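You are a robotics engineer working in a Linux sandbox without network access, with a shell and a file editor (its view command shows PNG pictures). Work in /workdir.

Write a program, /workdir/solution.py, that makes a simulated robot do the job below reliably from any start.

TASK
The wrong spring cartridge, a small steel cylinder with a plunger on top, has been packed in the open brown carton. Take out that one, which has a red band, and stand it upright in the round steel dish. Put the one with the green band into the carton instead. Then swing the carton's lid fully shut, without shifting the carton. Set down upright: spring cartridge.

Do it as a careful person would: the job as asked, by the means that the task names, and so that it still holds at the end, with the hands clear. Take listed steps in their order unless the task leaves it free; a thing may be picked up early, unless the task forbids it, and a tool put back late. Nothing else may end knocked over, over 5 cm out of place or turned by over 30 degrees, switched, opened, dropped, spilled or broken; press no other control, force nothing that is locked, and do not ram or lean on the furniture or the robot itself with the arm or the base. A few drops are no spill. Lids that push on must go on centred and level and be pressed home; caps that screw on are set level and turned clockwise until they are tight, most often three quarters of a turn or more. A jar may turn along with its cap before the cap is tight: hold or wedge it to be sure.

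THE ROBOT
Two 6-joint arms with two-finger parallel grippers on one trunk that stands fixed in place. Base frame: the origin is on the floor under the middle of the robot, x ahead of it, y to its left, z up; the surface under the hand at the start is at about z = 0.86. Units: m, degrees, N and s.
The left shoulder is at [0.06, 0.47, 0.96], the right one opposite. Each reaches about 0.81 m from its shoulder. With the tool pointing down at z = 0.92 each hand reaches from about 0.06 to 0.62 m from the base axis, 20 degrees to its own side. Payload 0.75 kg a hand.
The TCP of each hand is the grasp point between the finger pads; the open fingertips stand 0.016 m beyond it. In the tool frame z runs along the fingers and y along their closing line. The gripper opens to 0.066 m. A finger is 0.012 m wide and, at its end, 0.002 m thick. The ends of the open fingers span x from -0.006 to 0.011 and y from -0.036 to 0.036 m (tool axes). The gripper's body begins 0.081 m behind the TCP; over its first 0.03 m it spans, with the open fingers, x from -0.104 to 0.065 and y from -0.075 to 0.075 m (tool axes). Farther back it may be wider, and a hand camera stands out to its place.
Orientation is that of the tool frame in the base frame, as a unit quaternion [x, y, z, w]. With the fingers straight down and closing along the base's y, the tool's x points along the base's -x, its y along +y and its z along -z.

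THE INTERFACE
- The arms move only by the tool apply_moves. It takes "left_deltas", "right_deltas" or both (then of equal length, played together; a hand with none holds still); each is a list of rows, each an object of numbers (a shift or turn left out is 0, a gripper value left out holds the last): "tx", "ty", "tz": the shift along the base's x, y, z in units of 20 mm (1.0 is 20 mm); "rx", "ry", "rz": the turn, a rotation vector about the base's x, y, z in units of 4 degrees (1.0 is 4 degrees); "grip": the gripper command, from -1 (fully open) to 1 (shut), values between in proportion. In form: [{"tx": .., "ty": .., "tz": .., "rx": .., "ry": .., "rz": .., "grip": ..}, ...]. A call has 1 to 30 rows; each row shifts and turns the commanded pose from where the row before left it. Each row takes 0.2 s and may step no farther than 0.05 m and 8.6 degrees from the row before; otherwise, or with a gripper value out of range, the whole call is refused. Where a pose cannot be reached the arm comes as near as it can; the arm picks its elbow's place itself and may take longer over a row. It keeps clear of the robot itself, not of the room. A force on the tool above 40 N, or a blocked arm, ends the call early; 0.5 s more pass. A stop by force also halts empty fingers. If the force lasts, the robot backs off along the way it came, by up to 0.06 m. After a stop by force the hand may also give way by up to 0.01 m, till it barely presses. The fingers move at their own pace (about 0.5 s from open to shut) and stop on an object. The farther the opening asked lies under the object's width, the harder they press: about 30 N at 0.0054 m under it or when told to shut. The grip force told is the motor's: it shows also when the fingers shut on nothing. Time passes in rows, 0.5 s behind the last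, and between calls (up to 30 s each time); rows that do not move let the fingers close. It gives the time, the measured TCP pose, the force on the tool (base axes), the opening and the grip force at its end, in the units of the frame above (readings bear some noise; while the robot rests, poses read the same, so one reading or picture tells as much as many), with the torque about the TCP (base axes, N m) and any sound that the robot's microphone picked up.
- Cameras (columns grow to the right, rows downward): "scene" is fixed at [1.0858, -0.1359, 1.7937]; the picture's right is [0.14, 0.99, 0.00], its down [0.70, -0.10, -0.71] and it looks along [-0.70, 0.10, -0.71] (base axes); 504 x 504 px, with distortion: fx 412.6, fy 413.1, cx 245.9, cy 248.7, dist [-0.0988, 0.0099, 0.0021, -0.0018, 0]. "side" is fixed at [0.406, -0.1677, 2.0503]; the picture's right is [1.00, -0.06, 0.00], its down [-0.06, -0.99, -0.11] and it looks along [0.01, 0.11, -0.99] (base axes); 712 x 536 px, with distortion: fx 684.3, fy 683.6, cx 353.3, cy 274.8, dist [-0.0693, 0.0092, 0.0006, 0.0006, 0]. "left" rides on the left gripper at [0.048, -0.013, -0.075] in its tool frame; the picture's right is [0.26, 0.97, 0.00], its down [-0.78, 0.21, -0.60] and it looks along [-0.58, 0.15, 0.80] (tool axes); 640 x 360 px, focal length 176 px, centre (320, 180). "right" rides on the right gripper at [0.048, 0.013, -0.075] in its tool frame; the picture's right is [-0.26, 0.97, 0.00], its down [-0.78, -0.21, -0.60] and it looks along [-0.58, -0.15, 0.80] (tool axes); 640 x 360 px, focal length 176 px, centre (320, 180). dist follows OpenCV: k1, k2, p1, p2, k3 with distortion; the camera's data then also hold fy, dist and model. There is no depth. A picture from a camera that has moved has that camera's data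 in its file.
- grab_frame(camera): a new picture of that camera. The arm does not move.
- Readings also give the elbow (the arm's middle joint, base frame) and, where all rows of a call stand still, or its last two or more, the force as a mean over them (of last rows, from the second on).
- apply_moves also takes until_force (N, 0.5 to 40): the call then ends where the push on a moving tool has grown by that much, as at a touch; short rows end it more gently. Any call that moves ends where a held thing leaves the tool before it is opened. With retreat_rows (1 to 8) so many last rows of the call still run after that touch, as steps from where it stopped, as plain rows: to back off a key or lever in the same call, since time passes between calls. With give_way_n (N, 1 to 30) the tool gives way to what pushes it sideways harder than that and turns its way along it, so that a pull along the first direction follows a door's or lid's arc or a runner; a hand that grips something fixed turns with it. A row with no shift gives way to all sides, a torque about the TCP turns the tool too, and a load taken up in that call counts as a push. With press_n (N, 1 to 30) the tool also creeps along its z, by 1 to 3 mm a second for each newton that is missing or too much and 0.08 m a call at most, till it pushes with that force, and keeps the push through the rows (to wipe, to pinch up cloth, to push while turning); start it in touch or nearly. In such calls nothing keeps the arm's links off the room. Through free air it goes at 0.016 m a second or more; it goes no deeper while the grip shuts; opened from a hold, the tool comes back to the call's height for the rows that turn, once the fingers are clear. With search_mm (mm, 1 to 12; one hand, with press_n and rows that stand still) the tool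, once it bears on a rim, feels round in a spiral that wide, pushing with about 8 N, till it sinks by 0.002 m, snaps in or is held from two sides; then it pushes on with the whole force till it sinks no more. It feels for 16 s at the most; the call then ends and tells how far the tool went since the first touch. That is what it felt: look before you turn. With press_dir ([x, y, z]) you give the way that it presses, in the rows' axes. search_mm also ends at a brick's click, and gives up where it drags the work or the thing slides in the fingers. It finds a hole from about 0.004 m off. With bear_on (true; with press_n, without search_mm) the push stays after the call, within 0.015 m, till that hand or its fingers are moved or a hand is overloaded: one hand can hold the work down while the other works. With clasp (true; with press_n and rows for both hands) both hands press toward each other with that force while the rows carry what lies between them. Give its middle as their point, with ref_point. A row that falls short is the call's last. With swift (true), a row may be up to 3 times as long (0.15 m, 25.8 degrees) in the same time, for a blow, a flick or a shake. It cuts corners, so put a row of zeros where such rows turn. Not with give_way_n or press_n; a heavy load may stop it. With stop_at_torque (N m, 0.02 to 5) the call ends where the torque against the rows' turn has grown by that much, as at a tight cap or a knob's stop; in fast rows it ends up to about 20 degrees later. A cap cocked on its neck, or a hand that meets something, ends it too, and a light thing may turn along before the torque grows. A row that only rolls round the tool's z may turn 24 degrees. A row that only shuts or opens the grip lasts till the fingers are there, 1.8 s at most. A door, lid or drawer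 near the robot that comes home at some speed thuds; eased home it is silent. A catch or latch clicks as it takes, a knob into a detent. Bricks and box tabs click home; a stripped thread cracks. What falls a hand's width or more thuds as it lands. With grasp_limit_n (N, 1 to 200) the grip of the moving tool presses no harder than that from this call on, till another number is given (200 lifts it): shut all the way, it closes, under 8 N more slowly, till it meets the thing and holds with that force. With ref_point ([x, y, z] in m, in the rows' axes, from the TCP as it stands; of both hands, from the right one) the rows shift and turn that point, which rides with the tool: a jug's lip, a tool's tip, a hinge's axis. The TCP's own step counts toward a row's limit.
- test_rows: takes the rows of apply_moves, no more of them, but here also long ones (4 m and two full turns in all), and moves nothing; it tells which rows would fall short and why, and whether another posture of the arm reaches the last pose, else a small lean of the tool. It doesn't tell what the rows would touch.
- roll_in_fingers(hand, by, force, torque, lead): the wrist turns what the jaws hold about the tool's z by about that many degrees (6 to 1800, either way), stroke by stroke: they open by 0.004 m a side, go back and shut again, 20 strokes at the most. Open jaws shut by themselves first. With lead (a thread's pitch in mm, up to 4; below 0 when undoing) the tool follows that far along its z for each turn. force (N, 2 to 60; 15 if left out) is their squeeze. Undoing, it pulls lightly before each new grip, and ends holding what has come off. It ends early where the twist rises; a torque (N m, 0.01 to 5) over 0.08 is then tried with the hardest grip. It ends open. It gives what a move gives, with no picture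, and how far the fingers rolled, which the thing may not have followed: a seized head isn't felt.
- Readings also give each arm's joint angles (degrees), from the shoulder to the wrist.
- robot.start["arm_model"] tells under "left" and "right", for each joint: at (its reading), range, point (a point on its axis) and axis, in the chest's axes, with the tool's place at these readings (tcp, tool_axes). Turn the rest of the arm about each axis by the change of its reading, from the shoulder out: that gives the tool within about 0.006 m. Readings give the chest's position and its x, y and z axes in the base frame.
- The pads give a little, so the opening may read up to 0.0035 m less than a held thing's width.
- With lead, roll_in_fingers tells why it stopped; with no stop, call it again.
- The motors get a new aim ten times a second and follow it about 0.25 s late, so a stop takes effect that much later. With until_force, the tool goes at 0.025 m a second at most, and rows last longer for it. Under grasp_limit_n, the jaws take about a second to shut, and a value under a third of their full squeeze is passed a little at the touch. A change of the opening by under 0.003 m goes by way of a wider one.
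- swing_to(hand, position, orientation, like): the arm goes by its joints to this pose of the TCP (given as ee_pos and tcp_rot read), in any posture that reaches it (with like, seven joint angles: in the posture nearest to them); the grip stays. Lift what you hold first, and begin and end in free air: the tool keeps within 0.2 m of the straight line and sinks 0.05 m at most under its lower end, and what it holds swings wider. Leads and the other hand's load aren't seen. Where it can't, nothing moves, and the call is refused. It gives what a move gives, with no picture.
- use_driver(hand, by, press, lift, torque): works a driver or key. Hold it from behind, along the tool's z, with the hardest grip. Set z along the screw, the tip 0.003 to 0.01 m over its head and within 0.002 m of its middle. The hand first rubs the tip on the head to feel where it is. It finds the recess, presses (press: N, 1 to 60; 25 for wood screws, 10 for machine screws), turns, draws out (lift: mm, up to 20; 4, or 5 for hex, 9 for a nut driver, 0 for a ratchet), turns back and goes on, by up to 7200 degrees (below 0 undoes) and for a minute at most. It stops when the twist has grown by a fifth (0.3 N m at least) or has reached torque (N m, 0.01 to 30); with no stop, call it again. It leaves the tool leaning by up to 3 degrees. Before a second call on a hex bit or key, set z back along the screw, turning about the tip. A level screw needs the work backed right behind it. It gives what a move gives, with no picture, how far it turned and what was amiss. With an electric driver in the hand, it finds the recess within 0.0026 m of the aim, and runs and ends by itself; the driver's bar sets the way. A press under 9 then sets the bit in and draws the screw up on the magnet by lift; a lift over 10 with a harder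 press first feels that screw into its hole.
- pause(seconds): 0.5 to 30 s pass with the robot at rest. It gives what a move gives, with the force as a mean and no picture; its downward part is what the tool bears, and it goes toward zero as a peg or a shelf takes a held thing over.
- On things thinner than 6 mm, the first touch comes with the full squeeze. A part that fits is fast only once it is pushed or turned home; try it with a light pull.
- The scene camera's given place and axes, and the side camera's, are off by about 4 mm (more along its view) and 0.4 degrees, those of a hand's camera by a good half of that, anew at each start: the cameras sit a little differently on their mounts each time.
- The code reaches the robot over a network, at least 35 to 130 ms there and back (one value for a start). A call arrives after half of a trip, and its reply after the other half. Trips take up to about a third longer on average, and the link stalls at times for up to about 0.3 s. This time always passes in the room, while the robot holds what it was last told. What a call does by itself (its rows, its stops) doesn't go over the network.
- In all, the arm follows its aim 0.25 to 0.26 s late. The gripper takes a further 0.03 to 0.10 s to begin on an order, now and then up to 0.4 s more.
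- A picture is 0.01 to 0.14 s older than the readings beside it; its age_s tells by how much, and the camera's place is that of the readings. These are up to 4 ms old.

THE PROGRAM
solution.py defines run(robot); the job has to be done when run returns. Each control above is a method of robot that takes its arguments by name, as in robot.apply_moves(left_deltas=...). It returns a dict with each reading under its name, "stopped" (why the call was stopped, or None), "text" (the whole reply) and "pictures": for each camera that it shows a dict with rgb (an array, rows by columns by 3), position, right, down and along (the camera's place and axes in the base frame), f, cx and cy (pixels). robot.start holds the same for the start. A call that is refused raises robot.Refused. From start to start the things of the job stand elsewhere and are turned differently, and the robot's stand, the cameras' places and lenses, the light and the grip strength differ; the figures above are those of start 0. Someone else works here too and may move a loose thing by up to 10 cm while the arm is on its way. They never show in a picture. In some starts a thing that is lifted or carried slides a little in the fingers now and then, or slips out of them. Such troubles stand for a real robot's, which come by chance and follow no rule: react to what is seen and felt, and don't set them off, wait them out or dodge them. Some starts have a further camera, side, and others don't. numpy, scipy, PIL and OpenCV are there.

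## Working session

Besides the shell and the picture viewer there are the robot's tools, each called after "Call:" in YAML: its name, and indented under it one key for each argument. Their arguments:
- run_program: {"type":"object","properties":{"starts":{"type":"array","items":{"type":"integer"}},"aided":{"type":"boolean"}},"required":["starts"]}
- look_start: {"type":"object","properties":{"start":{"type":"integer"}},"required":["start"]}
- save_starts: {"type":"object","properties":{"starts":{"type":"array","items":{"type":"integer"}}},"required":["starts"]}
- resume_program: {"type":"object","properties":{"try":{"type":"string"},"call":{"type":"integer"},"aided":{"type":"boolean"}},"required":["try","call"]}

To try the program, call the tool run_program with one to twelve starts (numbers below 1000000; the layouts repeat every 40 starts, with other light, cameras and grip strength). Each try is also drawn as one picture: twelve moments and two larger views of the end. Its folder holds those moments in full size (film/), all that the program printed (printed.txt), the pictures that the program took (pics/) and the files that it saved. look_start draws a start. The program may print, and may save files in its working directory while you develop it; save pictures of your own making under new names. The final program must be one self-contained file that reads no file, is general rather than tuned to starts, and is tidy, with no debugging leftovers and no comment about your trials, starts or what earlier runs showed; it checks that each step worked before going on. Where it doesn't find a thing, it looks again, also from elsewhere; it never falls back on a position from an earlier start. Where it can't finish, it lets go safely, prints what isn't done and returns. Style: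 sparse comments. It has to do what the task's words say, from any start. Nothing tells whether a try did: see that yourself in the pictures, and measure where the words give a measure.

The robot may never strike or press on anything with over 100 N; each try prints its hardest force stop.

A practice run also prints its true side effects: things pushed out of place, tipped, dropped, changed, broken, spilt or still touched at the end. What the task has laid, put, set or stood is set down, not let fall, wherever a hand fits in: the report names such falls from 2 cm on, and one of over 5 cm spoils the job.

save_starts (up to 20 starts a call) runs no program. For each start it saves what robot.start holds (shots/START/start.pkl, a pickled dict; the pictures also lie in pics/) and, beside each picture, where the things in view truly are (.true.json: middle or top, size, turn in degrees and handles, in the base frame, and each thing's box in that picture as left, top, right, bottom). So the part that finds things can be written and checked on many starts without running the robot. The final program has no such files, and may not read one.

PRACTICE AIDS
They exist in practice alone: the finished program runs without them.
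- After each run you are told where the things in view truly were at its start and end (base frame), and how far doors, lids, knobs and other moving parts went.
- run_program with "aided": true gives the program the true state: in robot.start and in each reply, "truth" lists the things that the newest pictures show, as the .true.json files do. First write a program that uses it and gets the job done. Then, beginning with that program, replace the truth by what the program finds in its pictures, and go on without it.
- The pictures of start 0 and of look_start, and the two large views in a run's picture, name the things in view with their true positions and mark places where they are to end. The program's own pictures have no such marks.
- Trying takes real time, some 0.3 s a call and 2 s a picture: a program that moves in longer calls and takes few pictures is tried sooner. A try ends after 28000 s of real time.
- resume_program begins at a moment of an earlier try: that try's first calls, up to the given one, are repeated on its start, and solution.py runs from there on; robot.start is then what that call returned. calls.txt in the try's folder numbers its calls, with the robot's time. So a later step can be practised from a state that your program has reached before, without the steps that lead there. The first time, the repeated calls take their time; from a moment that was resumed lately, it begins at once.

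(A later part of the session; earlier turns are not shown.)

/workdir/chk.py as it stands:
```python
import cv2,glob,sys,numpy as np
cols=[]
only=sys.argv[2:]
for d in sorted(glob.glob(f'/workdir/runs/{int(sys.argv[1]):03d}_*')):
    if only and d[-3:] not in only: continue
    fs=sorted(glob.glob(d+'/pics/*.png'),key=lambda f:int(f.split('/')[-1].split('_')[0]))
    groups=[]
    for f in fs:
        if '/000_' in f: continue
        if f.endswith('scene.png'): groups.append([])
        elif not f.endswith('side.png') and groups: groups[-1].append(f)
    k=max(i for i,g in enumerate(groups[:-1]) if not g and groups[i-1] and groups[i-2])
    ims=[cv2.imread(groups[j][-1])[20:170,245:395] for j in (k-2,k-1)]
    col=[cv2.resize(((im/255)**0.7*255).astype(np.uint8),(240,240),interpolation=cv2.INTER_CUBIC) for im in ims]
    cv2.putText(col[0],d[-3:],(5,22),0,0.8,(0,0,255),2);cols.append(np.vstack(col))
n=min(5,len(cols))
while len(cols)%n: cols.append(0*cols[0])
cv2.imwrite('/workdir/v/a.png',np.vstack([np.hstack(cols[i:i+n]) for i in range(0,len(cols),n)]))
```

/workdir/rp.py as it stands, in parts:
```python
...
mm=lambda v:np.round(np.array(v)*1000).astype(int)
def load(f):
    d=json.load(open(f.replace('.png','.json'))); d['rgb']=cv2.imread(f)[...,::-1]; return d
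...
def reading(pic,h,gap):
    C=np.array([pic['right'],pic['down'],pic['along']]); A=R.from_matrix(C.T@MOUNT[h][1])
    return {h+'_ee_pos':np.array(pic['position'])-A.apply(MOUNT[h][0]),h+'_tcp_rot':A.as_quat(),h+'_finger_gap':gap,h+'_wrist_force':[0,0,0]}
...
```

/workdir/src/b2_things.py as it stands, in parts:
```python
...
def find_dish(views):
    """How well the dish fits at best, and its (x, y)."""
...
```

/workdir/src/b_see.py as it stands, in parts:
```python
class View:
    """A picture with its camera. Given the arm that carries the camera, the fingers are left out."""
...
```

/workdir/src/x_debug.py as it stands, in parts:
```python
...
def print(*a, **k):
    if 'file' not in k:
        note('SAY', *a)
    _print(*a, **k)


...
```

Call:
run_program:
  starts: [725,730,731,732,733,734,735,736,737,738,739]

```text
start 725: the program ran to its end; ended at 542 s after 394 calls; force stops 0; side effects: none; picture: runs/065_start725/film.png
truly, at the start (base frame, m): spring cartridge middle [0.55, 0.051, 0.876], turned -90.0 degrees; dish top [0.553, -0.142, 0.874], turned -77.0 degrees; spring cartridge middle [0.357, -0.235, 0.873], turned -18.0 degrees; parts carton middle [0.55, 0.05, 0.916], turned 0.0 degrees; carton lid middle [0.55, 0.161, 1.054], turned to 110.1 degrees (shut 0.0, open 175.0); cartridge plunger middle [0.357, -0.235, 0.892], slid to -0.0 (shut 0.0, open 0.009); carton tuck flap middle [0.55, 0.177, 1.128], turned to -4.0 degrees (shut -4.0, open 35.0); lifting lever middle [0.679, 0.321, 1.044], turned to 0.0 degrees (shut 0.0, open 30.0); gauge zero key middle [0.679, 0.385, 0.985], slid to -0.0 (shut 0.0, open 0.002); gauge spindle middle [0.689, 0.385, 0.998], slid to -0.0 (shut 0.0, open 0.03)
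truly, at the end (base frame, m): spring cartridge middle [0.556, -0.14, 0.887], turned -86.0 degrees; dish top [0.553, -0.142, 0.874], turned -77.0 degrees; spring cartridge middle [0.543, 0.048, 0.876], turned 152.0 degrees; parts carton middle [0.547, 0.052, 0.916], turned -1.0 degrees; carton lid middle [0.547, 0.05, 0.972], turned to -0.0 degrees (shut 0.0, open 175.0); lifting lever middle [0.679, 0.321, 1.044], turned to 0.0 degrees (shut 0.0, open 30.0); gauge zero key middle [0.679, 0.385, 0.985], slid to -0.0 (shut 0.0, open 0.002); gauge spindle middle [0.689, 0.385, 0.998], slid to -0.0 (shut 0.0, open 0.03)
truly, parts that move: carton lid turns from 0 (shut) to 175 (open) degrees: 110.1 at the start, -0 to 110.7 on the way, -0 at the end; cartridge plunger slides from 0 (shut) to 9 (open) mm: -0 at the start, -0 to 3.9 on the way, -0 at the end; carton tuck flap turns from -4 (shut) to 35 (open) degrees: -4 at the start, -4 to 0.2 on the way, -0.6 at the end; lifting lever turns from 0 (shut) to 30 (open) degrees: 0 at the start, 0 to 0 on the way, 0 at the end; gauge zero key slides from 0 (shut) to 2 (open) mm: -0 at the start, -0 to -0 on the way, -0 at the end; gauge spindle slides from 0 (shut) to 30 (open) mm: -0 at the start, -0 to -0 on the way, -0 at the end
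Trying again: the cartridge slipped out of the fingers.
Trying again: stopped in row 2 (right hand): the held thing left the tool; the commanded pose is now the measured one.
Trying again: the cartridge is out of sight.
Done.

start 730: the program ran to its end; ended at 280 s after 198 calls; force stops 0; side effects: none; picture: runs/065_start730/film.png
truly, at the start (base frame, m): spring cartridge middle [0.5, -0.099, 0.876], turned -90.0 degrees; dish top [0.504, -0.416, 0.874], turned 23.0 degrees; spring cartridge middle [0.474, -0.287, 0.873], turned 151.0 degrees; parts carton middle [0.5, -0.1, 0.916], turned 0.0 degrees; carton lid middle [0.5, 0.011, 1.054], turned to 110.1 degrees (shut 0.0, open 175.0); steel parts dish middle [0.504, -0.416, 0.881], turned 23.0 degrees; cartridge plunger middle [0.474, -0.287, 0.892], slid to -0.0 (shut 0.0, open 0.009); tare key middle [0.57, 0.396, 0.888], slid to -0.0 (shut 0.0, open 0.002); sample key middle [0.57, 0.37, 0.888], slid to -0.0 (shut 0.0, open 0.002); tester power switch middle [0.578, 0.57, 0.895], turned to -35.0 degrees (shut -35.0, open 35.0); gauge spindle middle [0.639, 0.235, 0.998], slid to -0.0 (shut 0.0, open 0.03)
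truly, at the end (base frame, m): spring cartridge middle [0.51, -0.423, 0.887], turned -72.0 degrees; dish top [0.504, -0.416, 0.874], turned 23.0 degrees; parts carton middle [0.5, -0.101, 0.916], turned 0.0 degrees; carton lid middle [0.5, -0.102, 0.972], turned to -0.0 degrees (shut 0.0, open 175.0); cartridge plunger middle [0.51, -0.423, 0.906], slid to -0.0 (shut 0.0, open 0.009); steel parts dish middle [0.504, -0.416, 0.881], turned 23.0 degrees; tare key middle [0.57, 0.396, 0.888], slid to -0.0 (shut 0.0, open 0.002); sample key middle [0.57, 0.37, 0.888], slid to -0.0 (shut 0.0, open 0.002); tester power switch middle [0.578, 0.57, 0.895], turned to -35.0 degrees (shut -35.0, open 35.0); gauge spindle middle [0.639, 0.235, 0.998], slid to -0.0 (shut 0.0, open 0.03)
truly, parts that move: carton lid turns from 0 (shut) to 175 (open) degrees: 110.1 at the start, -0 to 110.5 on the way, -0 at the end; cartridge plunger slides from 0 (shut) to 9 (open) mm: -0 at the start, -0 to 0.5 on the way, -0 at the end; tare key slides from 0 (shut) to 2 (open) mm: -0 at the start, -0 to -0 on the way, -0 at the end; sample key slides from 0 (shut) to 2 (open) mm: -0 at the start, -0 to -0 on the way, -0 at the end; tester power switch turns from -35 (shut) to 35 (open) degrees: -35 at the start, -35 to -35 on the way, -35 at the end; gauge spindle slides from 0 (shut) to 30 (open) mm: -0 at the start, -0 to -0 on the way, -0 at the end; carton tuck flap turns from -4 (shut) to 35 (open) degrees: -4 at the start, -4 to -0 on the way, -0.1 at the end; lifting lever turns from 0 (shut) to 30 (open) degrees: 0 at the start, 0 to 0 on the way, 0 at the end
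Trying again: the cartridge is out of sight.
Done.

start 731: the program ran to its end; ended at 277 s after 191 calls; force stops 0; side effects: none; picture: runs/065_start731/film.png
truly, at the start (base frame, m): spring cartridge middle [0.5, -0.099, 0.876], turned -90.0 degrees; dish top [0.479, -0.383, 0.874], turned 11.0 degrees; spring cartridge middle [0.331, -0.333, 0.873], turned 38.0 degrees; parts carton middle [0.5, -0.1, 0.916], turned 0.0 degrees; carton lid middle [0.5, 0.011, 1.054], turned to 110.1 degrees (shut 0.0, open 175.0); cartridge plunger middle [0.331, -0.333, 0.892], slid to -0.0 (shut 0.0, open 0.009); steel parts dish middle [0.479, -0.383, 0.881], turned 11.0 degrees; tare key middle [0.57, 0.396, 0.888], slid to -0.0 (shut 0.0, open 0.002); sample key middle [0.57, 0.37, 0.888], slid to -0.0 (shut 0.0, open 0.002); tester power switch middle [0.578, 0.57, 0.895], turned to -35.0 degrees (shut -35.0, open 35.0); gauge zero key middle [0.629, 0.235, 0.985], slid to -0.0 (shut 0.0, open 0.002); gauge spindle middle [0.639, 0.235, 0.998], slid to -0.0 (shut 0.0, open 0.03)
truly, at the end (base frame, m): spring cartridge middle [0.479, -0.38, 0.887], turned -100.0 degrees; dish top [0.479, -0.383, 0.874], turned 11.0 degrees; parts carton middle [0.5, -0.1, 0.916], turned 0.0 degrees; carton lid middle [0.5, -0.101, 0.972], turned to -0.0 degrees (shut 0.0, open 175.0); cartridge plunger middle [0.479, -0.38, 0.906], slid to -0.0 (shut 0.0, open 0.009); steel parts dish middle [0.479, -0.383, 0.881], turned 11.0 degrees; tare key middle [0.57, 0.396, 0.888], slid to -0.0 (shut 0.0, open 0.002); sample key middle [0.57, 0.37, 0.888], slid to -0.0 (shut 0.0, open 0.002); tester power switch middle [0.578, 0.57, 0.895], turned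 to -35.0 degrees (shut -35.0, open 35.0); gauge zero key middle [0.629, 0.235, 0.985], slid to -0.0 (shut 0.0, open 0.002); gauge spindle middle [0.639, 0.235, 0.998], slid to -0.0 (shut 0.0, open 0.03)
truly, parts that move: carton lid turns from 0 (shut) to 175 (open) degrees: 110.1 at the start, -0 to 110.2 on the way, -0 at the end; cartridge plunger slides from 0 (shut) to 9 (open) mm: -0 at the start, -0 to -0 on the way, -0 at the end; tare key slides from 0 (shut) to 2 (open) mm: -0 at the start, -0 to -0 on the way, -0 at the end; sample key slides from 0 (shut) to 2 (open) mm: -0 at the start, -0 to -0 on the way, -0 at the end; tester power switch turns from -35 (shut) to 35 (open) degrees: -35 at the start, -35 to -35 on the way, -35 at the end; gauge zero key slides from 0 (shut) to 2 (open) mm: -0 at the start, -0 to -0 on the way, -0 at the end; gauge spindle slides from 0 (shut) to 30 (open) mm: -0 at the start, -0 to -0 on the way, -0 at the end; carton tuck flap turns from -4 (shut) to 35 (open) degrees: -4 at the start, -4 to 0.4 on the way, -0.6 at the end
Trying again: the cartridge is out of sight.
Done.

start 732: the program ran to its end; ended at 242 s after 162 calls; force stops 0; side effects: none; picture: runs/065_start732/film.png
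truly, at the start (base frame, m): spring cartridge middle [0.45, -0.049, 0.876], turned -90.0 degrees; dish top [0.478, -0.277, 0.874], turned -179.0 degrees; spring cartridge middle [0.308, -0.336, 0.873], turned 56.0 degrees; parts carton middle [0.45, -0.05, 0.916], turned 0.0 degrees; carton lid middle [0.45, 0.061, 1.054], turned to 110.1 degrees (shut 0.0, open 175.0); cartridge plunger middle [0.308, -0.336, 0.892], slid to -0.0 (shut 0.0, open 0.009); tare key middle [0.52, 0.446, 0.888], slid to -0.0 (shut 0.0, open 0.002); sample key middle [0.52, 0.42, 0.888], slid to -0.0 (shut 0.0, open 0.002); gauge zero key middle [0.579, 0.285, 0.985], slid to -0.0 (shut 0.0, open 0.002); gauge spindle middle [0.589, 0.285, 0.998], slid to -0.0 (shut 0.0, open 0.03); tester power switch middle [0.528, 0.62, 0.895], turned to -35.0 degrees (shut -35.0, open 35.0); steel parts dish middle [0.478, -0.277, 0.881], turned -179.0 degrees; lifting lever middle [0.579, 0.221, 1.044], turned to 0.0 degrees (shut 0.0, open 30.0); counting scale middle [0.61, 0.47, 0.886], turned -90.0 degrees; carton tuck flap middle [0.45, 0.077, 1.128], turned to -4.0 degrees (shut -4.0, open 35.0); bagged timing belt middle [0.62, -0.43, 0.865], turned 16.0 degrees
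truly, at the end (base frame, m): spring cartridge middle [0.475, -0.277, 0.887], turned -88.0 degrees; dish top [0.478, -0.277, 0.874], turned -178.0 degrees; parts carton middle [0.45, -0.05, 0.916], turned 0.0 degrees; carton lid middle [0.45, -0.051, 0.972], turned to -0.0 degrees (shut 0.0, open 175.0); tare key middle [0.52, 0.446, 0.888], slid to -0.0 (shut 0.0, open 0.002); sample key middle [0.52, 0.42, 0.888], slid to -0.0 (shut 0.0, open 0.002); cartridge plunger middle [0.475, -0.277, 0.906], slid to -0.0 (shut 0.0, open 0.009); gauge zero key middle [0.579, 0.285, 0.985], slid to -0.0 (shut 0.0, open 0.002); tester power switch middle [0.528, 0.62, 0.895], turned to -35.0 degrees (shut -35.0, open 35.0); gauge spindle middle [0.589, 0.285, 0.998], slid to -0.0 (shut 0.0, open 0.03); steel parts dish middle [0.478, -0.277, 0.881], turned -178.0 degrees; lifting lever middle [0.579, 0.221, 1.044], turned to 0.0 degrees (shut 0.0, open 30.0); counting scale middle [0.61, 0.47, 0.886], turned -90.0 degrees; bagged timing belt middle [0.62, -0.43, 0.865], turned 16.0 degrees; height gauge middle [0.615, 0.285, 0.967], turned -90.0 degrees; bagged timing belt middle [0.616, -0.358, 0.867], turned -11.0 degrees
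truly, parts that move: carton lid turns from 0 (shut) to 175 (open) degrees: 110.1 at the start, -0 to 110.2 on the way, -0 at the end; cartridge plunger slides from 0 (shut) to 9 (open) mm: -0 at the start, -0 to -0 on the way, -0 at the end; tare key slides from 0 (shut) to 2 (open) mm: -0 at the start, -0 to -0 on the way, -0 at the end; sample key slides from 0 (shut) to 2 (open) mm: -0 at the start, -0 to -0 on the way, -0 at the end; gauge zero key slides from 0 (shut) to 2 (open) mm: -0 at the start, -0 to -0 on the way, -0 at the end; gauge spindle slides from 0 (shut) to 30 (open) mm: -0 at the start, -0 to -0 on the way, -0 at the end; tester power switch turns from -35 (shut) to 35 (open) degrees: -35 at the start, -35 to -35 on the way, -35 at the end; lifting lever turns from 0 (shut) to 30 (open) degrees: 0 at the start, 0 to 0 on the way, 0 at the end
Done.

start 733: the program ran to its end; ended at 361 s after 238 calls; force stops 0; side effects: none; picture: runs/065_start733/film.png
truly, at the start (base frame, m): spring cartridge middle [0.45, -0.049, 0.876], turned -90.0 degrees; dish top [0.387, -0.327, 0.874], turned -88.0 degrees; spring cartridge middle [0.414, -0.178, 0.873], turned -49.0 degrees; parts carton middle [0.45, -0.05, 0.916], turned 0.0 degrees; carton lid middle [0.45, 0.061, 1.054], turned to 110.1 degrees (shut 0.0, open 175.0); steel parts dish middle [0.387, -0.327, 0.881], turned -88.0 degrees; tare key middle [0.52, 0.446, 0.888], slid to -0.0 (shut 0.0, open 0.002); sample key middle [0.52, 0.42, 0.888], slid to -0.0 (shut 0.0, open 0.002); gauge zero key middle [0.579, 0.285, 0.985], slid to -0.0 (shut 0.0, open 0.002); gauge spindle middle [0.589, 0.285, 0.998], slid to -0.0 (shut 0.0, open 0.03); tester power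 switch middle [0.528, 0.62, 0.895], turned to -35.0 degrees (shut -35.0, open 35.0); lifting lever middle [0.579, 0.221, 1.044], turned to 0.0 degrees (shut 0.0, open 30.0); cartridge plunger middle [0.414, -0.178, 0.892], slid to -0.0 (shut 0.0, open 0.009); counting scale middle [0.61, 0.47, 0.886], turned -90.0 degrees; carton tuck flap middle [0.45, 0.077, 1.128], turned to -4.0 degrees (shut -4.0, open 35.0); bagged timing belt middle [0.62, -0.43, 0.865], turned 16.0 degrees
truly, at the end (base frame, m): spring cartridge middle [0.385, -0.328, 0.887], turned -104.0 degrees; dish top [0.387, -0.327, 0.874], turned -88.0 degrees; parts carton middle [0.45, -0.05, 0.916], turned 0.0 degrees; carton lid middle [0.45, -0.051, 0.972], turned to -0.0 degrees (shut 0.0, open 175.0); cartridge plunger middle [0.385, -0.328, 0.906], slid to -0.0 (shut 0.0, open 0.009); steel parts dish middle [0.387, -0.327, 0.881], turned -88.0 degrees; tare key middle [0.52, 0.446, 0.888], slid to -0.0 (shut 0.0, open 0.002); sample key middle [0.52, 0.42, 0.888], slid to -0.0 (shut 0.0, open 0.002); gauge zero key middle [0.579, 0.285, 0.985], slid to -0.0 (shut 0.0, open 0.002); gauge spindle middle [0.589, 0.285, 0.998], slid to -0.0 (shut 0.0, open 0.03); tester power switch middle [0.528, 0.62, 0.895], turned to -35.0 degrees (shut -35.0, open 35.0); lifting lever middle [0.579, 0.221, 1.044], turned to 0.0 degrees (shut 0.0, open 30.0); counting scale middle [0.61, 0.47, 0.886], turned -90.0 degrees; bagged timing belt middle [0.62, -0.43, 0.865], turned 16.0 degrees; height gauge middle [0.615, 0.285, 0.967], turned -90.0 degrees; bagged timing belt middle [0.616, -0.358, 0.867], turned -11.0 degrees
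truly, parts that move: carton lid turns from 0 (shut) to 175 (open) degrees: 110.1 at the start, -0 to 110.2 on the way, -0 at the end; tare key slides from 0 (shut) to 2 (open) mm: -0 at the start, -0 to -0 on the way, -0 at the end; sample key slides from 0 (shut) to 2 (open) mm: -0 at the start, -0 to -0 on the way, -0 at the end; gauge zero key slides from 0 (shut) to 2 (open) mm: -0 at the start, -0 to -0 on the way, -0 at the end; gauge spindle slides from 0 (shut) to 30 (open) mm: -0 at the start, -0 to -0 on the way, -0 at the end; tester power switch turns from -35 (shut) to 35 (open) degrees: -35 at the start, -35 to -35 on the way, -35 at the end; lifting lever turns from 0 (shut) to 30 (open) degrees: 0 at the start, 0 to 0 on the way, 0 at the end; cartridge plunger slides from 0 (shut) to 9 (open) mm: -0 at the start, -0 to 1.9 on the way, -0 at the end
Trying again: the cartridge is out of sight.
Trying again: the cartridge is out of sight.
Done.

start 734: the program ran to its end; ended at 343 s after 217 calls; force stops 0; side effects: none; picture: runs/065_start734/film.png
truly, at the start (base frame, m): spring cartridge middle [0.45, -0.049, 0.876], turned -90.0 degrees; dish top [0.435, -0.343, 0.874], turned -137.0 degrees; spring cartridge middle [0.25, -0.152, 0.873], turned -33.0 degrees; parts carton middle [0.45, -0.05, 0.916], turned 0.0 degrees; carton lid middle [0.45, 0.061, 1.054], turned to 110.1 degrees (shut 0.0, open 175.0); steel parts dish middle [0.435, -0.343, 0.881], turned -137.0 degrees; tare key middle [0.52, 0.446, 0.888], slid to -0.0 (shut 0.0, open 0.002); sample key middle [0.52, 0.42, 0.888], slid to -0.0 (shut 0.0, open 0.002); gauge zero key middle [0.579, 0.285, 0.985], slid to -0.0 (shut 0.0, open 0.002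); gauge spindle middle [0.589, 0.285, 0.998], slid to -0.0 (shut 0.0, open 0.03); tester power switch middle [0.528, 0.62, 0.895], turned to -35.0 degrees (shut -35.0, open 35.0); lifting lever middle [0.579, 0.221, 1.044], turned to 0.0 degrees (shut 0.0, open 30.0); test key middle [0.535, 0.654, 0.894], slid to -0.0 (shut 0.0, open 0.002); counting scale middle [0.61, 0.47, 0.886], turned -90.0 degrees; cartridge plunger middle [0.25, -0.152, 0.892], slid to -0.0 (shut 0.0, open 0.009); carton tuck flap middle [0.45, 0.077, 1.128], turned to -4.0 degrees (shut -4.0, open 35.0)
truly, at the end (base frame, m): spring cartridge middle [0.435, -0.354, 0.887], turned -91.0 degrees; dish top [0.435, -0.343, 0.874], turned -137.0 degrees; parts carton middle [0.45, -0.05, 0.916], turned 0.0 degrees; carton lid middle [0.45, -0.051, 0.972], turned to -0.0 degrees (shut 0.0, open 175.0); cartridge plunger middle [0.435, -0.354, 0.906], slid to -0.0 (shut 0.0, open 0.009); steel parts dish middle [0.435, -0.343, 0.881], turned -137.0 degrees; tare key middle [0.52, 0.446, 0.888], slid to -0.0 (shut 0.0, open 0.002); sample key middle [0.52, 0.42, 0.888], slid to -0.0 (shut 0.0, open 0.002); gauge zero key middle [0.579, 0.285, 0.985], slid to -0.0 (shut 0.0, open 0.002); gauge spindle middle [0.589, 0.285, 0.998], slid to -0.0 (shut 0.0, open 0.03); tester power switch middle [0.528, 0.62, 0.895], turned to -35.0 degrees (shut -35.0, open 35.0); lifting lever middle [0.579, 0.221, 1.044], turned to 0.0 degrees (shut 0.0, open 30.0); test key middle [0.535, 0.654, 0.894], slid to -0.0 (shut 0.0, open 0.002); counting scale middle [0.61, 0.47, 0.886], turned -90.0 degrees; bagged timing belt middle [0.62, -0.43, 0.865], turned 16.0 degrees; height gauge middle [0.615, 0.285,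 0.967], turned -90.0 degrees
truly, parts that move: carton lid turns from 0 (shut) to 175 (open) degrees: 110.1 at the start, -0 to 110.2 on the way, -0 at the end; tare key slides from 0 (shut) to 2 (open) mm: -0 at the start, -0 to -0 on the way, -0 at the end; sample key slides from 0 (shut) to 2 (open) mm: -0 at the start, -0 to -0 on the way, -0 at the end; gauge zero key slides from 0 (shut) to 2 (open) mm: -0 at the start, -0 to -0 on the way, -0 at the end; gauge spindle slides from 0 (shut) to 30 (open) mm: -0 at the start, -0 to -0 on the way, -0 at the end; tester power switch turns from -35 (shut) to 35 (open) degrees: -35 at the start, -35 to -35 on the way, -35 at the end; lifting lever turns from 0 (shut) to 30 (open) degrees: 0 at the start, 0 to 0 on the way, 0 at the end; test key slides from 0 (shut) to 2 (open) mm: -0 at the start, -0 to -0 on the way, -0 at the end
Trying again: the cartridge is out of sight.
Done.

start 735: the program ran to its end; ended at 287 s after 188 calls; force stops 0; side effects: none; picture: runs/065_start735/film.png
truly, at the start (base frame, m): spring cartridge middle [0.45, -0.049, 0.876], turned -90.0 degrees; dish top [0.46, -0.292, 0.874], turned -98.0 degrees; spring cartridge middle [0.26, -0.238, 0.873], turned 88.0 degrees; parts carton middle [0.45, -0.05, 0.916], turned 0.0 degrees; carton lid middle [0.45, 0.061, 1.054], turned to 110.1 degrees (shut 0.0, open 175.0); tare key middle [0.52, 0.446, 0.888], slid to -0.0 (shut 0.0, open 0.002); sample key middle [0.52, 0.42, 0.888], slid to -0.0 (shut 0.0, open 0.002); cartridge plunger middle [0.26, -0.238, 0.892], slid to -0.0 (shut 0.0, open 0.009); steel parts dish middle [0.46, -0.292, 0.881], turned -98.0 degrees; gauge zero key middle [0.579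, 0.285, 0.985], slid to -0.0 (shut 0.0, open 0.002); gauge spindle middle [0.589, 0.285, 0.998], slid to -0.0 (shut 0.0, open 0.03); tester power switch middle [0.528, 0.62, 0.895], turned to -35.0 degrees (shut -35.0, open 35.0); lifting lever middle [0.579, 0.221, 1.044], turned to 0.0 degrees (shut 0.0, open 30.0); test key middle [0.535, 0.654, 0.894], slid to -0.0 (shut 0.0, open 0.002); counting scale middle [0.61, 0.47, 0.886], turned -90.0 degrees; carton tuck flap middle [0.45, 0.077, 1.128], turned to -4.0 degrees (shut -4.0, open 35.0)
truly, at the end (base frame, m): spring cartridge middle [0.447, -0.283, 0.887], turned -68.0 degrees; dish top [0.46, -0.292, 0.874], turned -98.0 degrees; parts carton middle [0.45, -0.05, 0.916], turned 0.0 degrees; carton lid middle [0.45, -0.051, 0.972], turned to -0.0 degrees (shut 0.0, open 175.0); tare key middle [0.52, 0.446, 0.888], slid to -0.0 (shut 0.0, open 0.002); cartridge plunger middle [0.447, -0.283, 0.906], slid to -0.0 (shut 0.0, open 0.009); sample key middle [0.52, 0.42, 0.888], slid to -0.0 (shut 0.0, open 0.002); gauge zero key middle [0.579, 0.285, 0.985], slid to -0.0 (shut 0.0, open 0.002); steel parts dish middle [0.46, -0.292, 0.881], turned -98.0 degrees; gauge spindle middle [0.589, 0.285, 0.998], slid to -0.0 (shut 0.0, open 0.03); tester power switch middle [0.528, 0.62, 0.895], turned to -35.0 degrees (shut -35.0, open 35.0); lifting lever middle [0.579, 0.221, 1.044], turned to 0.0 degrees (shut 0.0, open 30.0); test key middle [0.535, 0.654, 0.894], slid to -0.0 (shut 0.0, open 0.002); counting scale middle [0.61, 0.47, 0.886], turned -90.0 degrees; bagged timing belt middle [0.62, -0.43, 0.865], turned 16.0 degrees; height gauge middle [0.615, 0.285, 0.967], turned -90.0 degrees
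truly, parts that move: carton lid turns from 0 (shut) to 175 (open) degrees: 110.1 at the start, -0 to 110.2 on the way, -0 at the end; tare key slides from 0 (shut) to 2 (open) mm: -0 at the start, -0 to -0 on the way, -0 at the end; sample key slides from 0 (shut) to 2 (open) mm: -0 at the start, -0 to -0 on the way, -0 at the end; cartridge plunger slides from 0 (shut) to 9 (open) mm: -0 at the start, -0 to -0 on the way, -0 at the end; gauge zero key slides from 0 (shut) to 2 (open) mm: -0 at the start, -0 to -0 on the way, -0 at the end; gauge spindle slides from 0 (shut) to 30 (open) mm: -0 at the start, -0 to -0 on the way, -0 at the end; tester power switch turns from -35 (shut) to 35 (open) degrees: -35 at the start, -35 to -35 on the way, -35 at the end; lifting lever turns from 0 (shut) to 30 (open) degrees: 0 at the start, 0 to 0 on the way, 0 at the end
Trying again: the cartridge is out of sight.
Done.

start 736: the program ran to its end; ended at 239 s after 157 calls; force stops 0; side effects: none; picture: runs/065_start736/film.png
truly, at the start (base frame, m): spring cartridge middle [0.45, -0.049, 0.876], turned -90.0 degrees; dish top [0.413, -0.324, 0.874], turned 6.0 degrees; spring cartridge middle [0.268, -0.264, 0.873], turned 140.0 degrees; parts carton middle [0.45, -0.05, 0.916], turned 0.0 degrees; carton lid middle [0.45, 0.061, 1.054], turned to 110.1 degrees (shut 0.0, open 175.0); cartridge plunger middle [0.268, -0.264, 0.892], slid to -0.0 (shut 0.0, open 0.009); steel parts dish middle [0.413, -0.324, 0.881], turned 6.0 degrees; tare key middle [0.52, 0.446, 0.888], slid to -0.0 (shut 0.0, open 0.002); sample key middle [0.52, 0.42, 0.888], slid to -0.0 (shut 0.0, open 0.002); gauge zero key middle [0.579, 0.285, 0.985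], slid to -0.0 (shut 0.0, open 0.002); tester power switch middle [0.528, 0.62, 0.895], turned to -35.0 degrees (shut -35.0, open 35.0); gauge spindle middle [0.589, 0.285, 0.998], slid to -0.0 (shut 0.0, open 0.03); lifting lever middle [0.579, 0.221, 1.044], turned to 0.0 degrees (shut 0.0, open 30.0); counting scale middle [0.61, 0.47, 0.886], turned -90.0 degrees; carton tuck flap middle [0.45, 0.077, 1.128], turned to -4.0 degrees (shut -4.0, open 35.0); bagged timing belt middle [0.62, -0.43, 0.865], turned 16.0 degrees
truly, at the end (base frame, m): spring cartridge middle [0.41, -0.323, 0.887], turned -88.0 degrees; dish top [0.413, -0.324, 0.874], turned 6.0 degrees; parts carton middle [0.45, -0.05, 0.916], turned 0.0 degrees; carton lid middle [0.45, -0.051, 0.972], turned to -0.0 degrees (shut 0.0, open 175.0); cartridge plunger middle [0.41, -0.323, 0.906], slid to -0.0 (shut 0.0, open 0.009); steel parts dish middle [0.413, -0.324, 0.881], turned 6.0 degrees; tare key middle [0.52, 0.446, 0.888], slid to -0.0 (shut 0.0, open 0.002); sample key middle [0.52, 0.42, 0.888], slid to -0.0 (shut 0.0, open 0.002); gauge zero key middle [0.579, 0.285, 0.985], slid to -0.0 (shut 0.0, open 0.002); tester power switch middle [0.528, 0.62, 0.895], turned to -35.0 degrees (shut -35.0, open 35.0); gauge spindle middle [0.589, 0.285, 0.998], slid to -0.0 (shut 0.0, open 0.03); lifting lever middle [0.579, 0.221, 1.044], turned to 0.0 degrees (shut 0.0, open 30.0); counting scale middle [0.61, 0.47, 0.886], turned -90.0 degrees; bagged timing belt middle [0.62, -0.43, 0.865], turned 16.0 degrees; height gauge middle [0.615, 0.285, 0.967], turned -90.0 degrees; bagged timing belt middle [0.616, -0.358, 0.867], turned -11.0 degrees
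truly, parts that move: carton lid turns from 0 (shut) to 175 (open) degrees: 110.1 at the start, -0 to 110.2 on the way, -0 at the end; cartridge plunger slides from 0 (shut) to 9 (open) mm: -0 at the start, -0 to -0 on the way, -0 at the end; tare key slides from 0 (shut) to 2 (open) mm: -0 at the start, -0 to -0 on the way, -0 at the end; sample key slides from 0 (shut) to 2 (open) mm: -0 at the start, -0 to -0 on the way, -0 at the end; gauge zero key slides from 0 (shut) to 2 (open) mm: -0 at the start, -0 to -0 on the way, -0 at the end; tester power switch turns from -35 (shut) to 35 (open) degrees: -35 at the start, -35 to -35 on the way, -35 at the end; gauge spindle slides from 0 (shut) to 30 (open) mm: -0 at the start, -0 to -0 on the way, -0 at the end; lifting lever turns from 0 (shut) to 30 (open) degrees: 0 at the start, 0 to 0 on the way, 0 at the end
Done.

start 737: the program ran to its end; ended at 1455 s after 979 calls; force stops 0; side effects: dish was pushed out of place; picture: runs/065_start737/film.png
truly, at the start (base frame, m): spring cartridge middle [0.45, -0.049, 0.876], turned -90.0 degrees; dish top [0.45, -0.322, 0.874], turned -77.0 degrees; spring cartridge middle [0.318, -0.313, 0.873], turned -55.0 degrees; parts carton middle [0.45, -0.05, 0.916], turned 0.0 degrees; carton lid middle [0.45, 0.061, 1.054], turned to 110.1 degrees (shut 0.0, open 175.0); cartridge plunger middle [0.318, -0.313, 0.892], slid to -0.0 (shut 0.0, open 0.009); tare key middle [0.52, 0.446, 0.888], slid to -0.0 (shut 0.0, open 0.002); sample key middle [0.52, 0.42, 0.888], slid to -0.0 (shut 0.0, open 0.002); steel parts dish middle [0.45, -0.322, 0.881], turned -77.0 degrees; tester power switch middle [0.528, 0.62, 0.895], turned to -35.0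 degrees (shut -35.0, open 35.0); gauge spindle middle [0.589, 0.285, 0.998], slid to -0.0 (shut 0.0, open 0.03); lifting lever middle [0.579, 0.221, 1.044], turned to 0.0 degrees (shut 0.0, open 30.0); counting scale middle [0.61, 0.47, 0.886], turned -90.0 degrees; carton tuck flap middle [0.45, 0.077, 1.128], turned to -4.0 degrees (shut -4.0, open 35.0); bagged timing belt middle [0.62, -0.43, 0.865], turned 16.0 degrees; height gauge middle [0.615, 0.285, 0.967], turned -90.0 degrees
truly, at the end (base frame, m): spring cartridge middle [0.375, -0.386, 0.887], turned -111.0 degrees; dish top [0.367, -0.343, 0.874], turned -111.0 degrees; parts carton middle [0.45, -0.049, 0.916], turned 0.0 degrees; carton lid middle [0.45, -0.05, 0.972], turned to -0.0 degrees (shut 0.0, open 175.0); cartridge plunger middle [0.375, -0.386, 0.906], slid to -0.0 (shut 0.0, open 0.009); steel parts dish middle [0.367, -0.343, 0.881], turned -111.0 degrees; tare key middle [0.52, 0.446, 0.888], slid to -0.0 (shut 0.0, open 0.002); sample key middle [0.52, 0.42, 0.888], slid to -0.0 (shut 0.0, open 0.002); tester power switch middle [0.528, 0.62, 0.895], turned to -35.0 degrees (shut -35.0, open 35.0); gauge spindle middle [0.589, 0.285, 0.998], slid to -0.0 (shut 0.0, open 0.03); lifting lever middle [0.579, 0.221, 1.044], turned to 0.0 degrees (shut 0.0, open 30.0); counting scale middle [0.61, 0.47, 0.886], turned -90.0 degrees; bagged timing belt middle [0.62, -0.43, 0.865], turned 16.0 degrees; bagged timing belt middle [0.616, -0.358, 0.867], turned -11.0 degrees; bagged timing belt middle [0.627, -0.558, 0.865], turned 6.0 degrees; height gauge middle [0.615, 0.285, 0.967], turned -90.0 degrees
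truly, parts that move: carton lid turns from 0 (shut) to 175 (open) degrees: 110.1 at the start, -0 to 110.6 on the way, -0 at the end; cartridge plunger slides from 0 (shut) to 9 (open) mm: -0 at the start, -0 to 9 on the way, -0 at the end; tare key slides from 0 (shut) to 2 (open) mm: -0 at the start, -0 to -0 on the way, -0 at the end; sample key slides from 0 (shut) to 2 (open) mm: -0 at the start, -0 to -0 on the way, -0 at the end; tester power switch turns from -35 (shut) to 35 (open) degrees: -35 at the start, -35 to -35 on the way, -35 at the end; gauge spindle slides from 0 (shut) to 30 (open) mm: -0 at the start, -0 to -0 on the way, -0 at the end; lifting lever turns from 0 (shut) to 30 (open) degrees: 0 at the start, 0 to 0 on the way, 0 at the end; carton tuck flap turns from -4 (shut) to 35 (open) degrees: -4 at the start, -4 to 0.6 on the way, -0.6 at the end
Trying again: the cartridge slipped out of the fingers.
Trying again: stopped in row 1 (right hand): the held thing left the tool; the commanded pose is now the measured one.
Trying again: the cartridge slipped out of the fingers.
Trying again: stopped in row 2 (right hand): the held thing left the tool; the commanded pose is now the measured one.
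Trying again: the cartridge is out of sight.
Trying again: the cartridge slipped out of the fingers.
Trying again: the cartridge slipped out of the fingers.
Trying again: the cartridge slipped out of the fingers.
Trying again: stopped in row 6 (right hand): the held thing left the tool; the commanded pose is now the measured one.
Trying again: the cartridge is out of sight.
Trying again: the cartridge is out of sight.
Trying again: the cartridge is out of sight.
Trying again: the cartridge is out of sight.
Trying again: the cartridge is out of sight.
Done.

start 738: the program ran to its end; ended at 263 s after 169 calls; force stops 0; side effects: none; picture: runs/065_start738/film.png
truly, at the start (base frame, m): spring cartridge middle [0.45, 0.001, 0.876], turned -90.0 degrees; dish top [0.42, -0.328, 0.874], turned -32.0 degrees; spring cartridge middle [0.249, -0.161, 0.873], turned -114.0 degrees; parts carton middle [0.45, 0.0, 0.916], turned 0.0 degrees; carton lid middle [0.45, 0.111, 1.054], turned to 110.1 degrees (shut 0.0, open 175.0); steel parts dish middle [0.42, -0.328, 0.881], turned -32.0 degrees; sample key middle [0.52, 0.47, 0.888], slid to -0.0 (shut 0.0, open 0.002); tare key middle [0.52, 0.496, 0.888], slid to -0.0 (shut 0.0, open 0.002); gauge zero key middle [0.579, 0.335, 0.985], slid to -0.0 (shut 0.0, open 0.002); gauge spindle middle [0.589, 0.335, 0.998], slid to -0.0 (shut 0.0, open 0.03); lifting lever middle [0.579, 0.271, 1.044], turned to 0.0 degrees (shut 0.0, open 30.0); carton tuck flap middle [0.45, 0.127, 1.128], turned to -4.0 degrees (shut -4.0, open 35.0); tester power switch middle [0.528, 0.67, 0.895], turned to -35.0 degrees (shut -35.0, open 35.0); cartridge plunger middle [0.249, -0.161, 0.892], slid to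 -0.0 (shut 0.0, open 0.009); counting scale middle [0.61, 0.52, 0.886], turned -90.0 degrees; test key middle [0.535, 0.704, 0.894], slid to -0.0 (shut 0.0, open 0.002)
truly, at the end (base frame, m): spring cartridge middle [0.42, -0.327, 0.887], turned -89.0 degrees; dish top [0.42, -0.328, 0.874], turned -32.0 degrees; parts carton middle [0.45, 0.0, 0.916], turned 0.0 degrees; carton lid middle [0.45, -0.001, 0.972], turned to -0.0 degrees (shut 0.0, open 175.0); cartridge plunger middle [0.42, -0.327, 0.906], slid to -0.0 (shut 0.0, open 0.009); steel parts dish middle [0.42, -0.328, 0.881], turned -32.0 degrees; sample key middle [0.52, 0.47, 0.888], slid to -0.0 (shut 0.0, open 0.002); tare key middle [0.52, 0.496, 0.888], slid to -0.0 (shut 0.0, open 0.002); gauge zero key middle [0.579, 0.335, 0.985], slid to -0.0 (shut 0.0, open 0.002); gauge spindle middle [0.589, 0.335, 0.998], slid to -0.0 (shut 0.0, open 0.03); lifting lever middle [0.579, 0.271, 1.044], turned to 0.0 degrees (shut 0.0, open 30.0); tester power switch middle [0.528, 0.67, 0.895], turned to -35.0 degrees (shut -35.0, open 35.0); counting scale middle [0.61, 0.52, 0.886], turned -90.0 degrees; test key middle [0.535, 0.704, 0.894], slid to -0.0 (shut 0.0, open 0.002); height gauge middle [0.615, 0.335, 0.967], turned -90.0 degrees; bagged timing belt middle [0.627, -0.508, 0.865], turned 6.0 degrees
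truly, parts that move: carton lid turns from 0 (shut) to 175 (open) degrees: 110.1 at the start, -0 to 110.2 on the way, -0 at the end; sample key slides from 0 (shut) to 2 (open) mm: -0 at the start, -0 to -0 on the way, -0 at the end; tare key slides from 0 (shut) to 2 (open) mm: -0 at the start, -0 to -0 on the way, -0 at the end; gauge zero key slides from 0 (shut) to 2 (open) mm: -0 at the start, -0 to -0 on the way, -0 at the end; gauge spindle slides from 0 (shut) to 30 (open) mm: -0 at the start, -0 to -0 on the way, -0 at the end; lifting lever turns from 0 (shut) to 30 (open) degrees: 0 at the start, 0 to 0 on the way, 0 at the end; carton tuck flap turns from -4 (shut) to 35 (open) degrees: -4 at the start, -4 to 0.6 on the way, -0.6 at the end; tester power switch turns from -35 (shut) to 35 (open) degrees: -35 at the start, -35 to -35 on the way, -35 at the end
Done.

start 739: the program ran to its end; ended at 244 s after 169 calls; force stops 0; side effects: none; picture: runs/065_start739/film.png
truly, at the start (base frame, m): spring cartridge middle [0.5, 0.001, 0.876], turned -90.0 degrees; dish top [0.488, -0.234, 0.874], turned -87.0 degrees; spring cartridge middle [0.323, -0.14, 0.873], turned 88.0 degrees; parts carton middle [0.5, 0.0, 0.916], turned 0.0 degrees; carton lid middle [0.5, 0.111, 1.054], turned to 110.1 degrees (shut 0.0, open 175.0); sample key middle [0.57, 0.47, 0.888], slid to -0.0 (shut 0.0, open 0.002); tare key middle [0.57, 0.496, 0.888], slid to -0.0 (shut 0.0, open 0.002); gauge zero key middle [0.629, 0.335, 0.985], slid to -0.0 (shut 0.0, open 0.002); carton tuck flap middle [0.5, 0.127, 1.128], turned to -4.0 degrees (shut -4.0, open 35.0); gauge spindle middle [0.639, 0.335, 0.998], slid to -0.0 (shut 0.0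, open 0.03); lifting lever middle [0.629, 0.271, 1.044], turned to 0.0 degrees (shut 0.0, open 30.0); steel parts dish middle [0.488, -0.234, 0.881], turned -87.0 degrees; cartridge plunger middle [0.323, -0.14, 0.892], slid to -0.0 (shut 0.0, open 0.009); tester power switch middle [0.578, 0.67, 0.895], turned to -35.0 degrees (shut -35.0, open 35.0)
truly, at the end (base frame, m): spring cartridge middle [0.488, -0.233, 0.887], turned -89.0 degrees; dish top [0.488, -0.234, 0.874], turned -87.0 degrees; parts carton middle [0.501, 0.0, 0.916], turned 0.0 degrees; carton lid middle [0.501, -0.001, 0.972], turned to -0.0 degrees (shut 0.0, open 175.0); sample key middle [0.57, 0.47, 0.888], slid to -0.0 (shut 0.0, open 0.002); tare key middle [0.57, 0.496, 0.888], slid to -0.0 (shut 0.0, open 0.002); cartridge plunger middle [0.488, -0.233, 0.906], slid to -0.0 (shut 0.0, open 0.009); gauge zero key middle [0.629, 0.335, 0.985], slid to -0.0 (shut 0.0, open 0.002); gauge spindle middle [0.639, 0.335, 0.998], slid to -0.0 (shut 0.0, open 0.03); lifting lever middle [0.629, 0.271, 1.044], turned to 0.0 degrees (shut 0.0, open 30.0); steel parts dish middle [0.488, -0.234, 0.881], turned -87.0 degrees; tester power switch middle [0.578, 0.67, 0.895], turned to -35.0 degrees (shut -35.0, open 35.0)
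truly, parts that move: carton lid turns from 0 (shut) to 175 (open) degrees: 110.1 at the start, -0 to 110.2 on the way, -0 at the end; sample key slides from 0 (shut) to 2 (open) mm: -0 at the start, -0 to -0 on the way, -0 at the end; tare key slides from 0 (shut) to 2 (open) mm: -0 at the start, -0 to -0 on the way, -0 at the end; gauge zero key slides from 0 (shut) to 2 (open) mm: -0 at the start, -0 to -0 on the way, -0 at the end; carton tuck flap turns from -4 (shut) to 35 (open) degrees: -4 at the start, -4 to 0.8 on the way, -0.6 at the end; gauge spindle slides from 0 (shut) to 30 (open) mm: -0 at the start, -0 to -0 on the way, -0 at the end; lifting lever turns from 0 (shut) to 30 (open) degrees: 0 at the start, 0 to 0 on the way, 0 at the end; cartridge plunger slides from 0 (shut) to 9 (open) mm: -0 at the start, -0 to -0 on the way, -0 at the end
Done.
```

```bash
cd /workdir && python chk.py 65 725 730 731 732 733 734 735 736 738 739; cat > t_737.py <<'E'
from rp import *
D='runs/065_start737'
fs=sorted(glob.glob(D+'/pics/*.png'))
line=''
for f in fs:
    n,c=f.split('/')[-1][:-4].split('_')
    if c=='scene':
        print(line); v=S.View(load(f)); r=S.find_dish([v]); line=f'{n} dish {mm(r[1])} {r[0]:.2f}: '
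    elif c in('left','right'):
        r=reading(load(f),c,0.046); p=r[c+'_ee_pos']; line+=f' {n}{c[0]}{mm(p)}'.replace('  ',' ')
print(line)
E
python t_737.py | cut -c1-330
```

```text
 000l[ 302 468 1158] 000r[ 300 -472 1159]
000 dish [ 456 -314] 0.69: 
001 dish [ 456 -314] 0.70:  005r[ 389 -115 1020] 008r[ 243 -359 1022] 011r[ 394 -112 1024] 015r[ 446 -51 1019] 021r[448 -49 976] 025r[448 -45 932] 032r[449 -52 893] 038r[453 -51 896] 044r[451 -52 892]
058 dish [ 456 -314] 0.70:  064r[ 395 -110 1029] 068r[ 451  -4 1018] 079r[445 -2 976] 086r[447 -6 929] 092r[448  0 882] 095r[447  3 884]
1007 dish [ 375 -334] 0.68:  1009r[ 402 -208 1075]
1028 dish [ 375 -334] 0.67:  1030r[ 397 -207 1082]
119 dish [ 456 -314] 0.70:  123r[ 390 -71 1021] 128r[ 490 -11 1024] 134r[488 -9 978] 138r[488 -15 932] 143r[492  6 886] 146r[491  5 885] 169r[ 331 -256 1053] 173r[ 327 -256 966] 177r[ 327 -257 922] 182r[ 278 -257 892]
196 dish [ 456 -314] 0.70:  200r[ 219 -312 1022] 204r[ 283 -259 1017] 207r[ 280 -257 976] 209r[ 277 -256 932]
213 dish [ 456 -314] 0.70:  216r[ 217 -315 1013] 220r[ 270 -366 1029] 224r[ 274 -371 974] 226r[ 264 -365 930] 230r[ 265 -352 883]
241 dish [ 456 -314] 0.71:  244r[ 215 -393 1025] 247r[ 297 -391 1030] 250r[ 300 -390 973] 253r[ 300 -391 930] 257r[ 290 -382 883] 261r[ 293 -386 885] 275r[ 454 -339 1048] 279r[ 458 -343 994] 283r[ 456 -343 949] 286r[ 456 -341 918]
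299 dish [ 456 -314] 0.69:  302r[ 376 -370 1038]
304 dish [ 456 -313] 0.69:  307r[ 251 -364 1019] 311r[ 327 -318 1025] 314r[ 325 -316 980] 316r[ 325 -315 934] 320r[ 323 -314 889]
332 dish [ 456 -313] 0.70:  335r[ 274 -356 1021] 338r[ 392 -289 1023] 341r[ 397 -285 982] 344r[ 398 -285 930] 354r[ 373 -294 888] 358r[ 365 -288 886]
373 dish [ 347 -349] 0.42: 
377 dish [ 347 -348] 0.42:  379r[ 282 -501 1202]
381 dish [ 347 -349] 0.41:  383r[ 385 -321 1193]
385 dish [ 348 -349] 0.42:  387r[ 269 -155 1193]
389 dish [ 349 -348] 0.42:  391r[ 375 -145 1171] 393r[ 272 -343 1022] 395r[ 327 -261 986] 399r[ 353 -327 979] 405r[ 354 -60 1030] 407r[ 285 -363 1033] 410r[ 391 -110 1020] 412r[ 342 -123 1036] 414r[386 -50 972] 421r[ 449 -107 1018] 424r[ 473 -63 1028] 427r[ 234 -96 1019] 430r[ 222 -240 1020] 433r[ 202 -371 1020] 436r[ 393 -338 9
455 dish [ 347 -349] 0.42:  458r[ 346 -303 980] 462r[ 347 -342 973] 467r[409 -66 982] 468r[409 -66 983] 475r[ 512 -335 1026] 478r[ 590 -318 976] 482r[ 607 -390 976] 489r[ 682 -378 966] 495r[ 514 -398 1024] 498r[ 614 -442 975] 505r[ 623 -507 979] 513r[ 602 -425 992] 518r[ 366 -384 993] 522r[459 -79 980]
528 dish [ 347 -349] 0.42:  532r[ 431 -401 1015] 534r[ 406 -258 963] 540r[ 320 -291 1022] 543r[ 342 -291 991] 546r[ 338 -295 944]
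550 dish [ 347 -348] 0.42: 
554 dish [ 347 -348] 0.42:  556r[ 282 -500 1202] 558r[ 271 -335 1031] 560r[ 326 -270 987] 565r[ 338 -291 1030] 568r[ 340 -289 989] 571r[ 337 -290 943]
575 dish [ 348 -349] 0.42: 
579 dish [ 348 -349] 0.41:  581r[ 281 -499 1200]
583 dish [ 347 -348] 0.42:  585r[ 382 -319 1195]
587 dish [ 347 -348] 0.41:  589r[ 268 -158 1193]
591 dish [ 349 -348] 0.41:  593r[ 376 -147 1171] 596r[ 265 -341 1030] 598r[ 324 -267 985] 603r[ 344 -291 1030] 606r[ 346 -290 989] 609r[ 344 -291 942]
613 dish [ 347 -348] 0.42: 
617 dish [ 348 -349] 0.41:  619r[ 282 -500 1204] 621r[ 264 -338 1027] 623r[ 320 -268 985] 628r[ 338 -293 1032] 631r[ 354 -290 997] 634r[ 356 -291 947]
638 dish [ 348 -349] 0.42: 
641 dish [ 347 -348] 0.42:  643r[ 284 -499 1204]
645 dish [ 349 -349] 0.42:  647r[ 380 -319 1206]
649 dish [ 348 -349] 0.42:  651r[ 265 -153 1202]
653 dish [ 347 -349] 0.41:  655r[ 372 -145 1177] 658r[ 266 -344 1038] 660r[ 318 -280 993] 664r[ 343 -344 980] 668r[ 353 -63 1026] 670r[ 295 -403 1030] 674r[ 391 -109 1020] 676r[ 341 -123 1036] 680r[390 -50 968] 689r[ 451 -122 1016] 692r[ 474 -66 1023] 695r[ 235 -99 1013] 698r[ 221 -243 1016] 700r[ 301 -261 963] 706r[ 344 -280 10
716 dish [ 375 -335] 0.61:  719r[ 271 -342 1013] 723r[ 305 -269 1032] 726r[ 307 -259 976] 729r[ 304 -262 929] 733r[ 317 -279 885] 738r[ 313 -278 884] 755r[ 338 -199 1061] 758r[ 345 -202 981] 760r[ 345 -203 937] 763r[ 290 -201 908]
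788 dish [ 375 -334] 0.69:  791r[ 238 -265 1021] 795r[ 298 -195 1035] 798r[ 298 -194 979] 800r[ 298 -190 935] 803r[ 293 -189 887] 808r[ 289 -193 884] 810r[ 290 -191 888] 826r[ 425 -202 1052] 829r[ 431 -207 976] 831r[ 432 -208 934] 834r[ 433 -209 908]
851 dish [ 375 -334] 0.69:  854r[ 364 -255 1028] 860r[ 441 -208 1035] 866r[ 441 -206 974] 868r[ 439 -207 924] 875r[ 432 -208 883] 889r[ 340 -156 1057] 900r[ 265 -154 969] 903r[ 265 -153 921] 905r[ 264 -154 891]
917 dish [ 375 -334] 0.69:  920r[ 219 -224 1020] 924r[ 282 -160 1022] 927r[ 280 -161 976] 929r[ 279 -160 933] 932r[ 275 -160 887] 952r[ 443 -82 1050] 958r[439 -69 975] 962r[443 -70 935] 965r[446 -69 908]
984 dish [ 375 -334] 0.69:  988r[ 377 -116 1024]
990 dish [ 375 -335] 0.69:  994r[ 278 -413 1031]
996 dish [ 375 -335] 0.69: 
```

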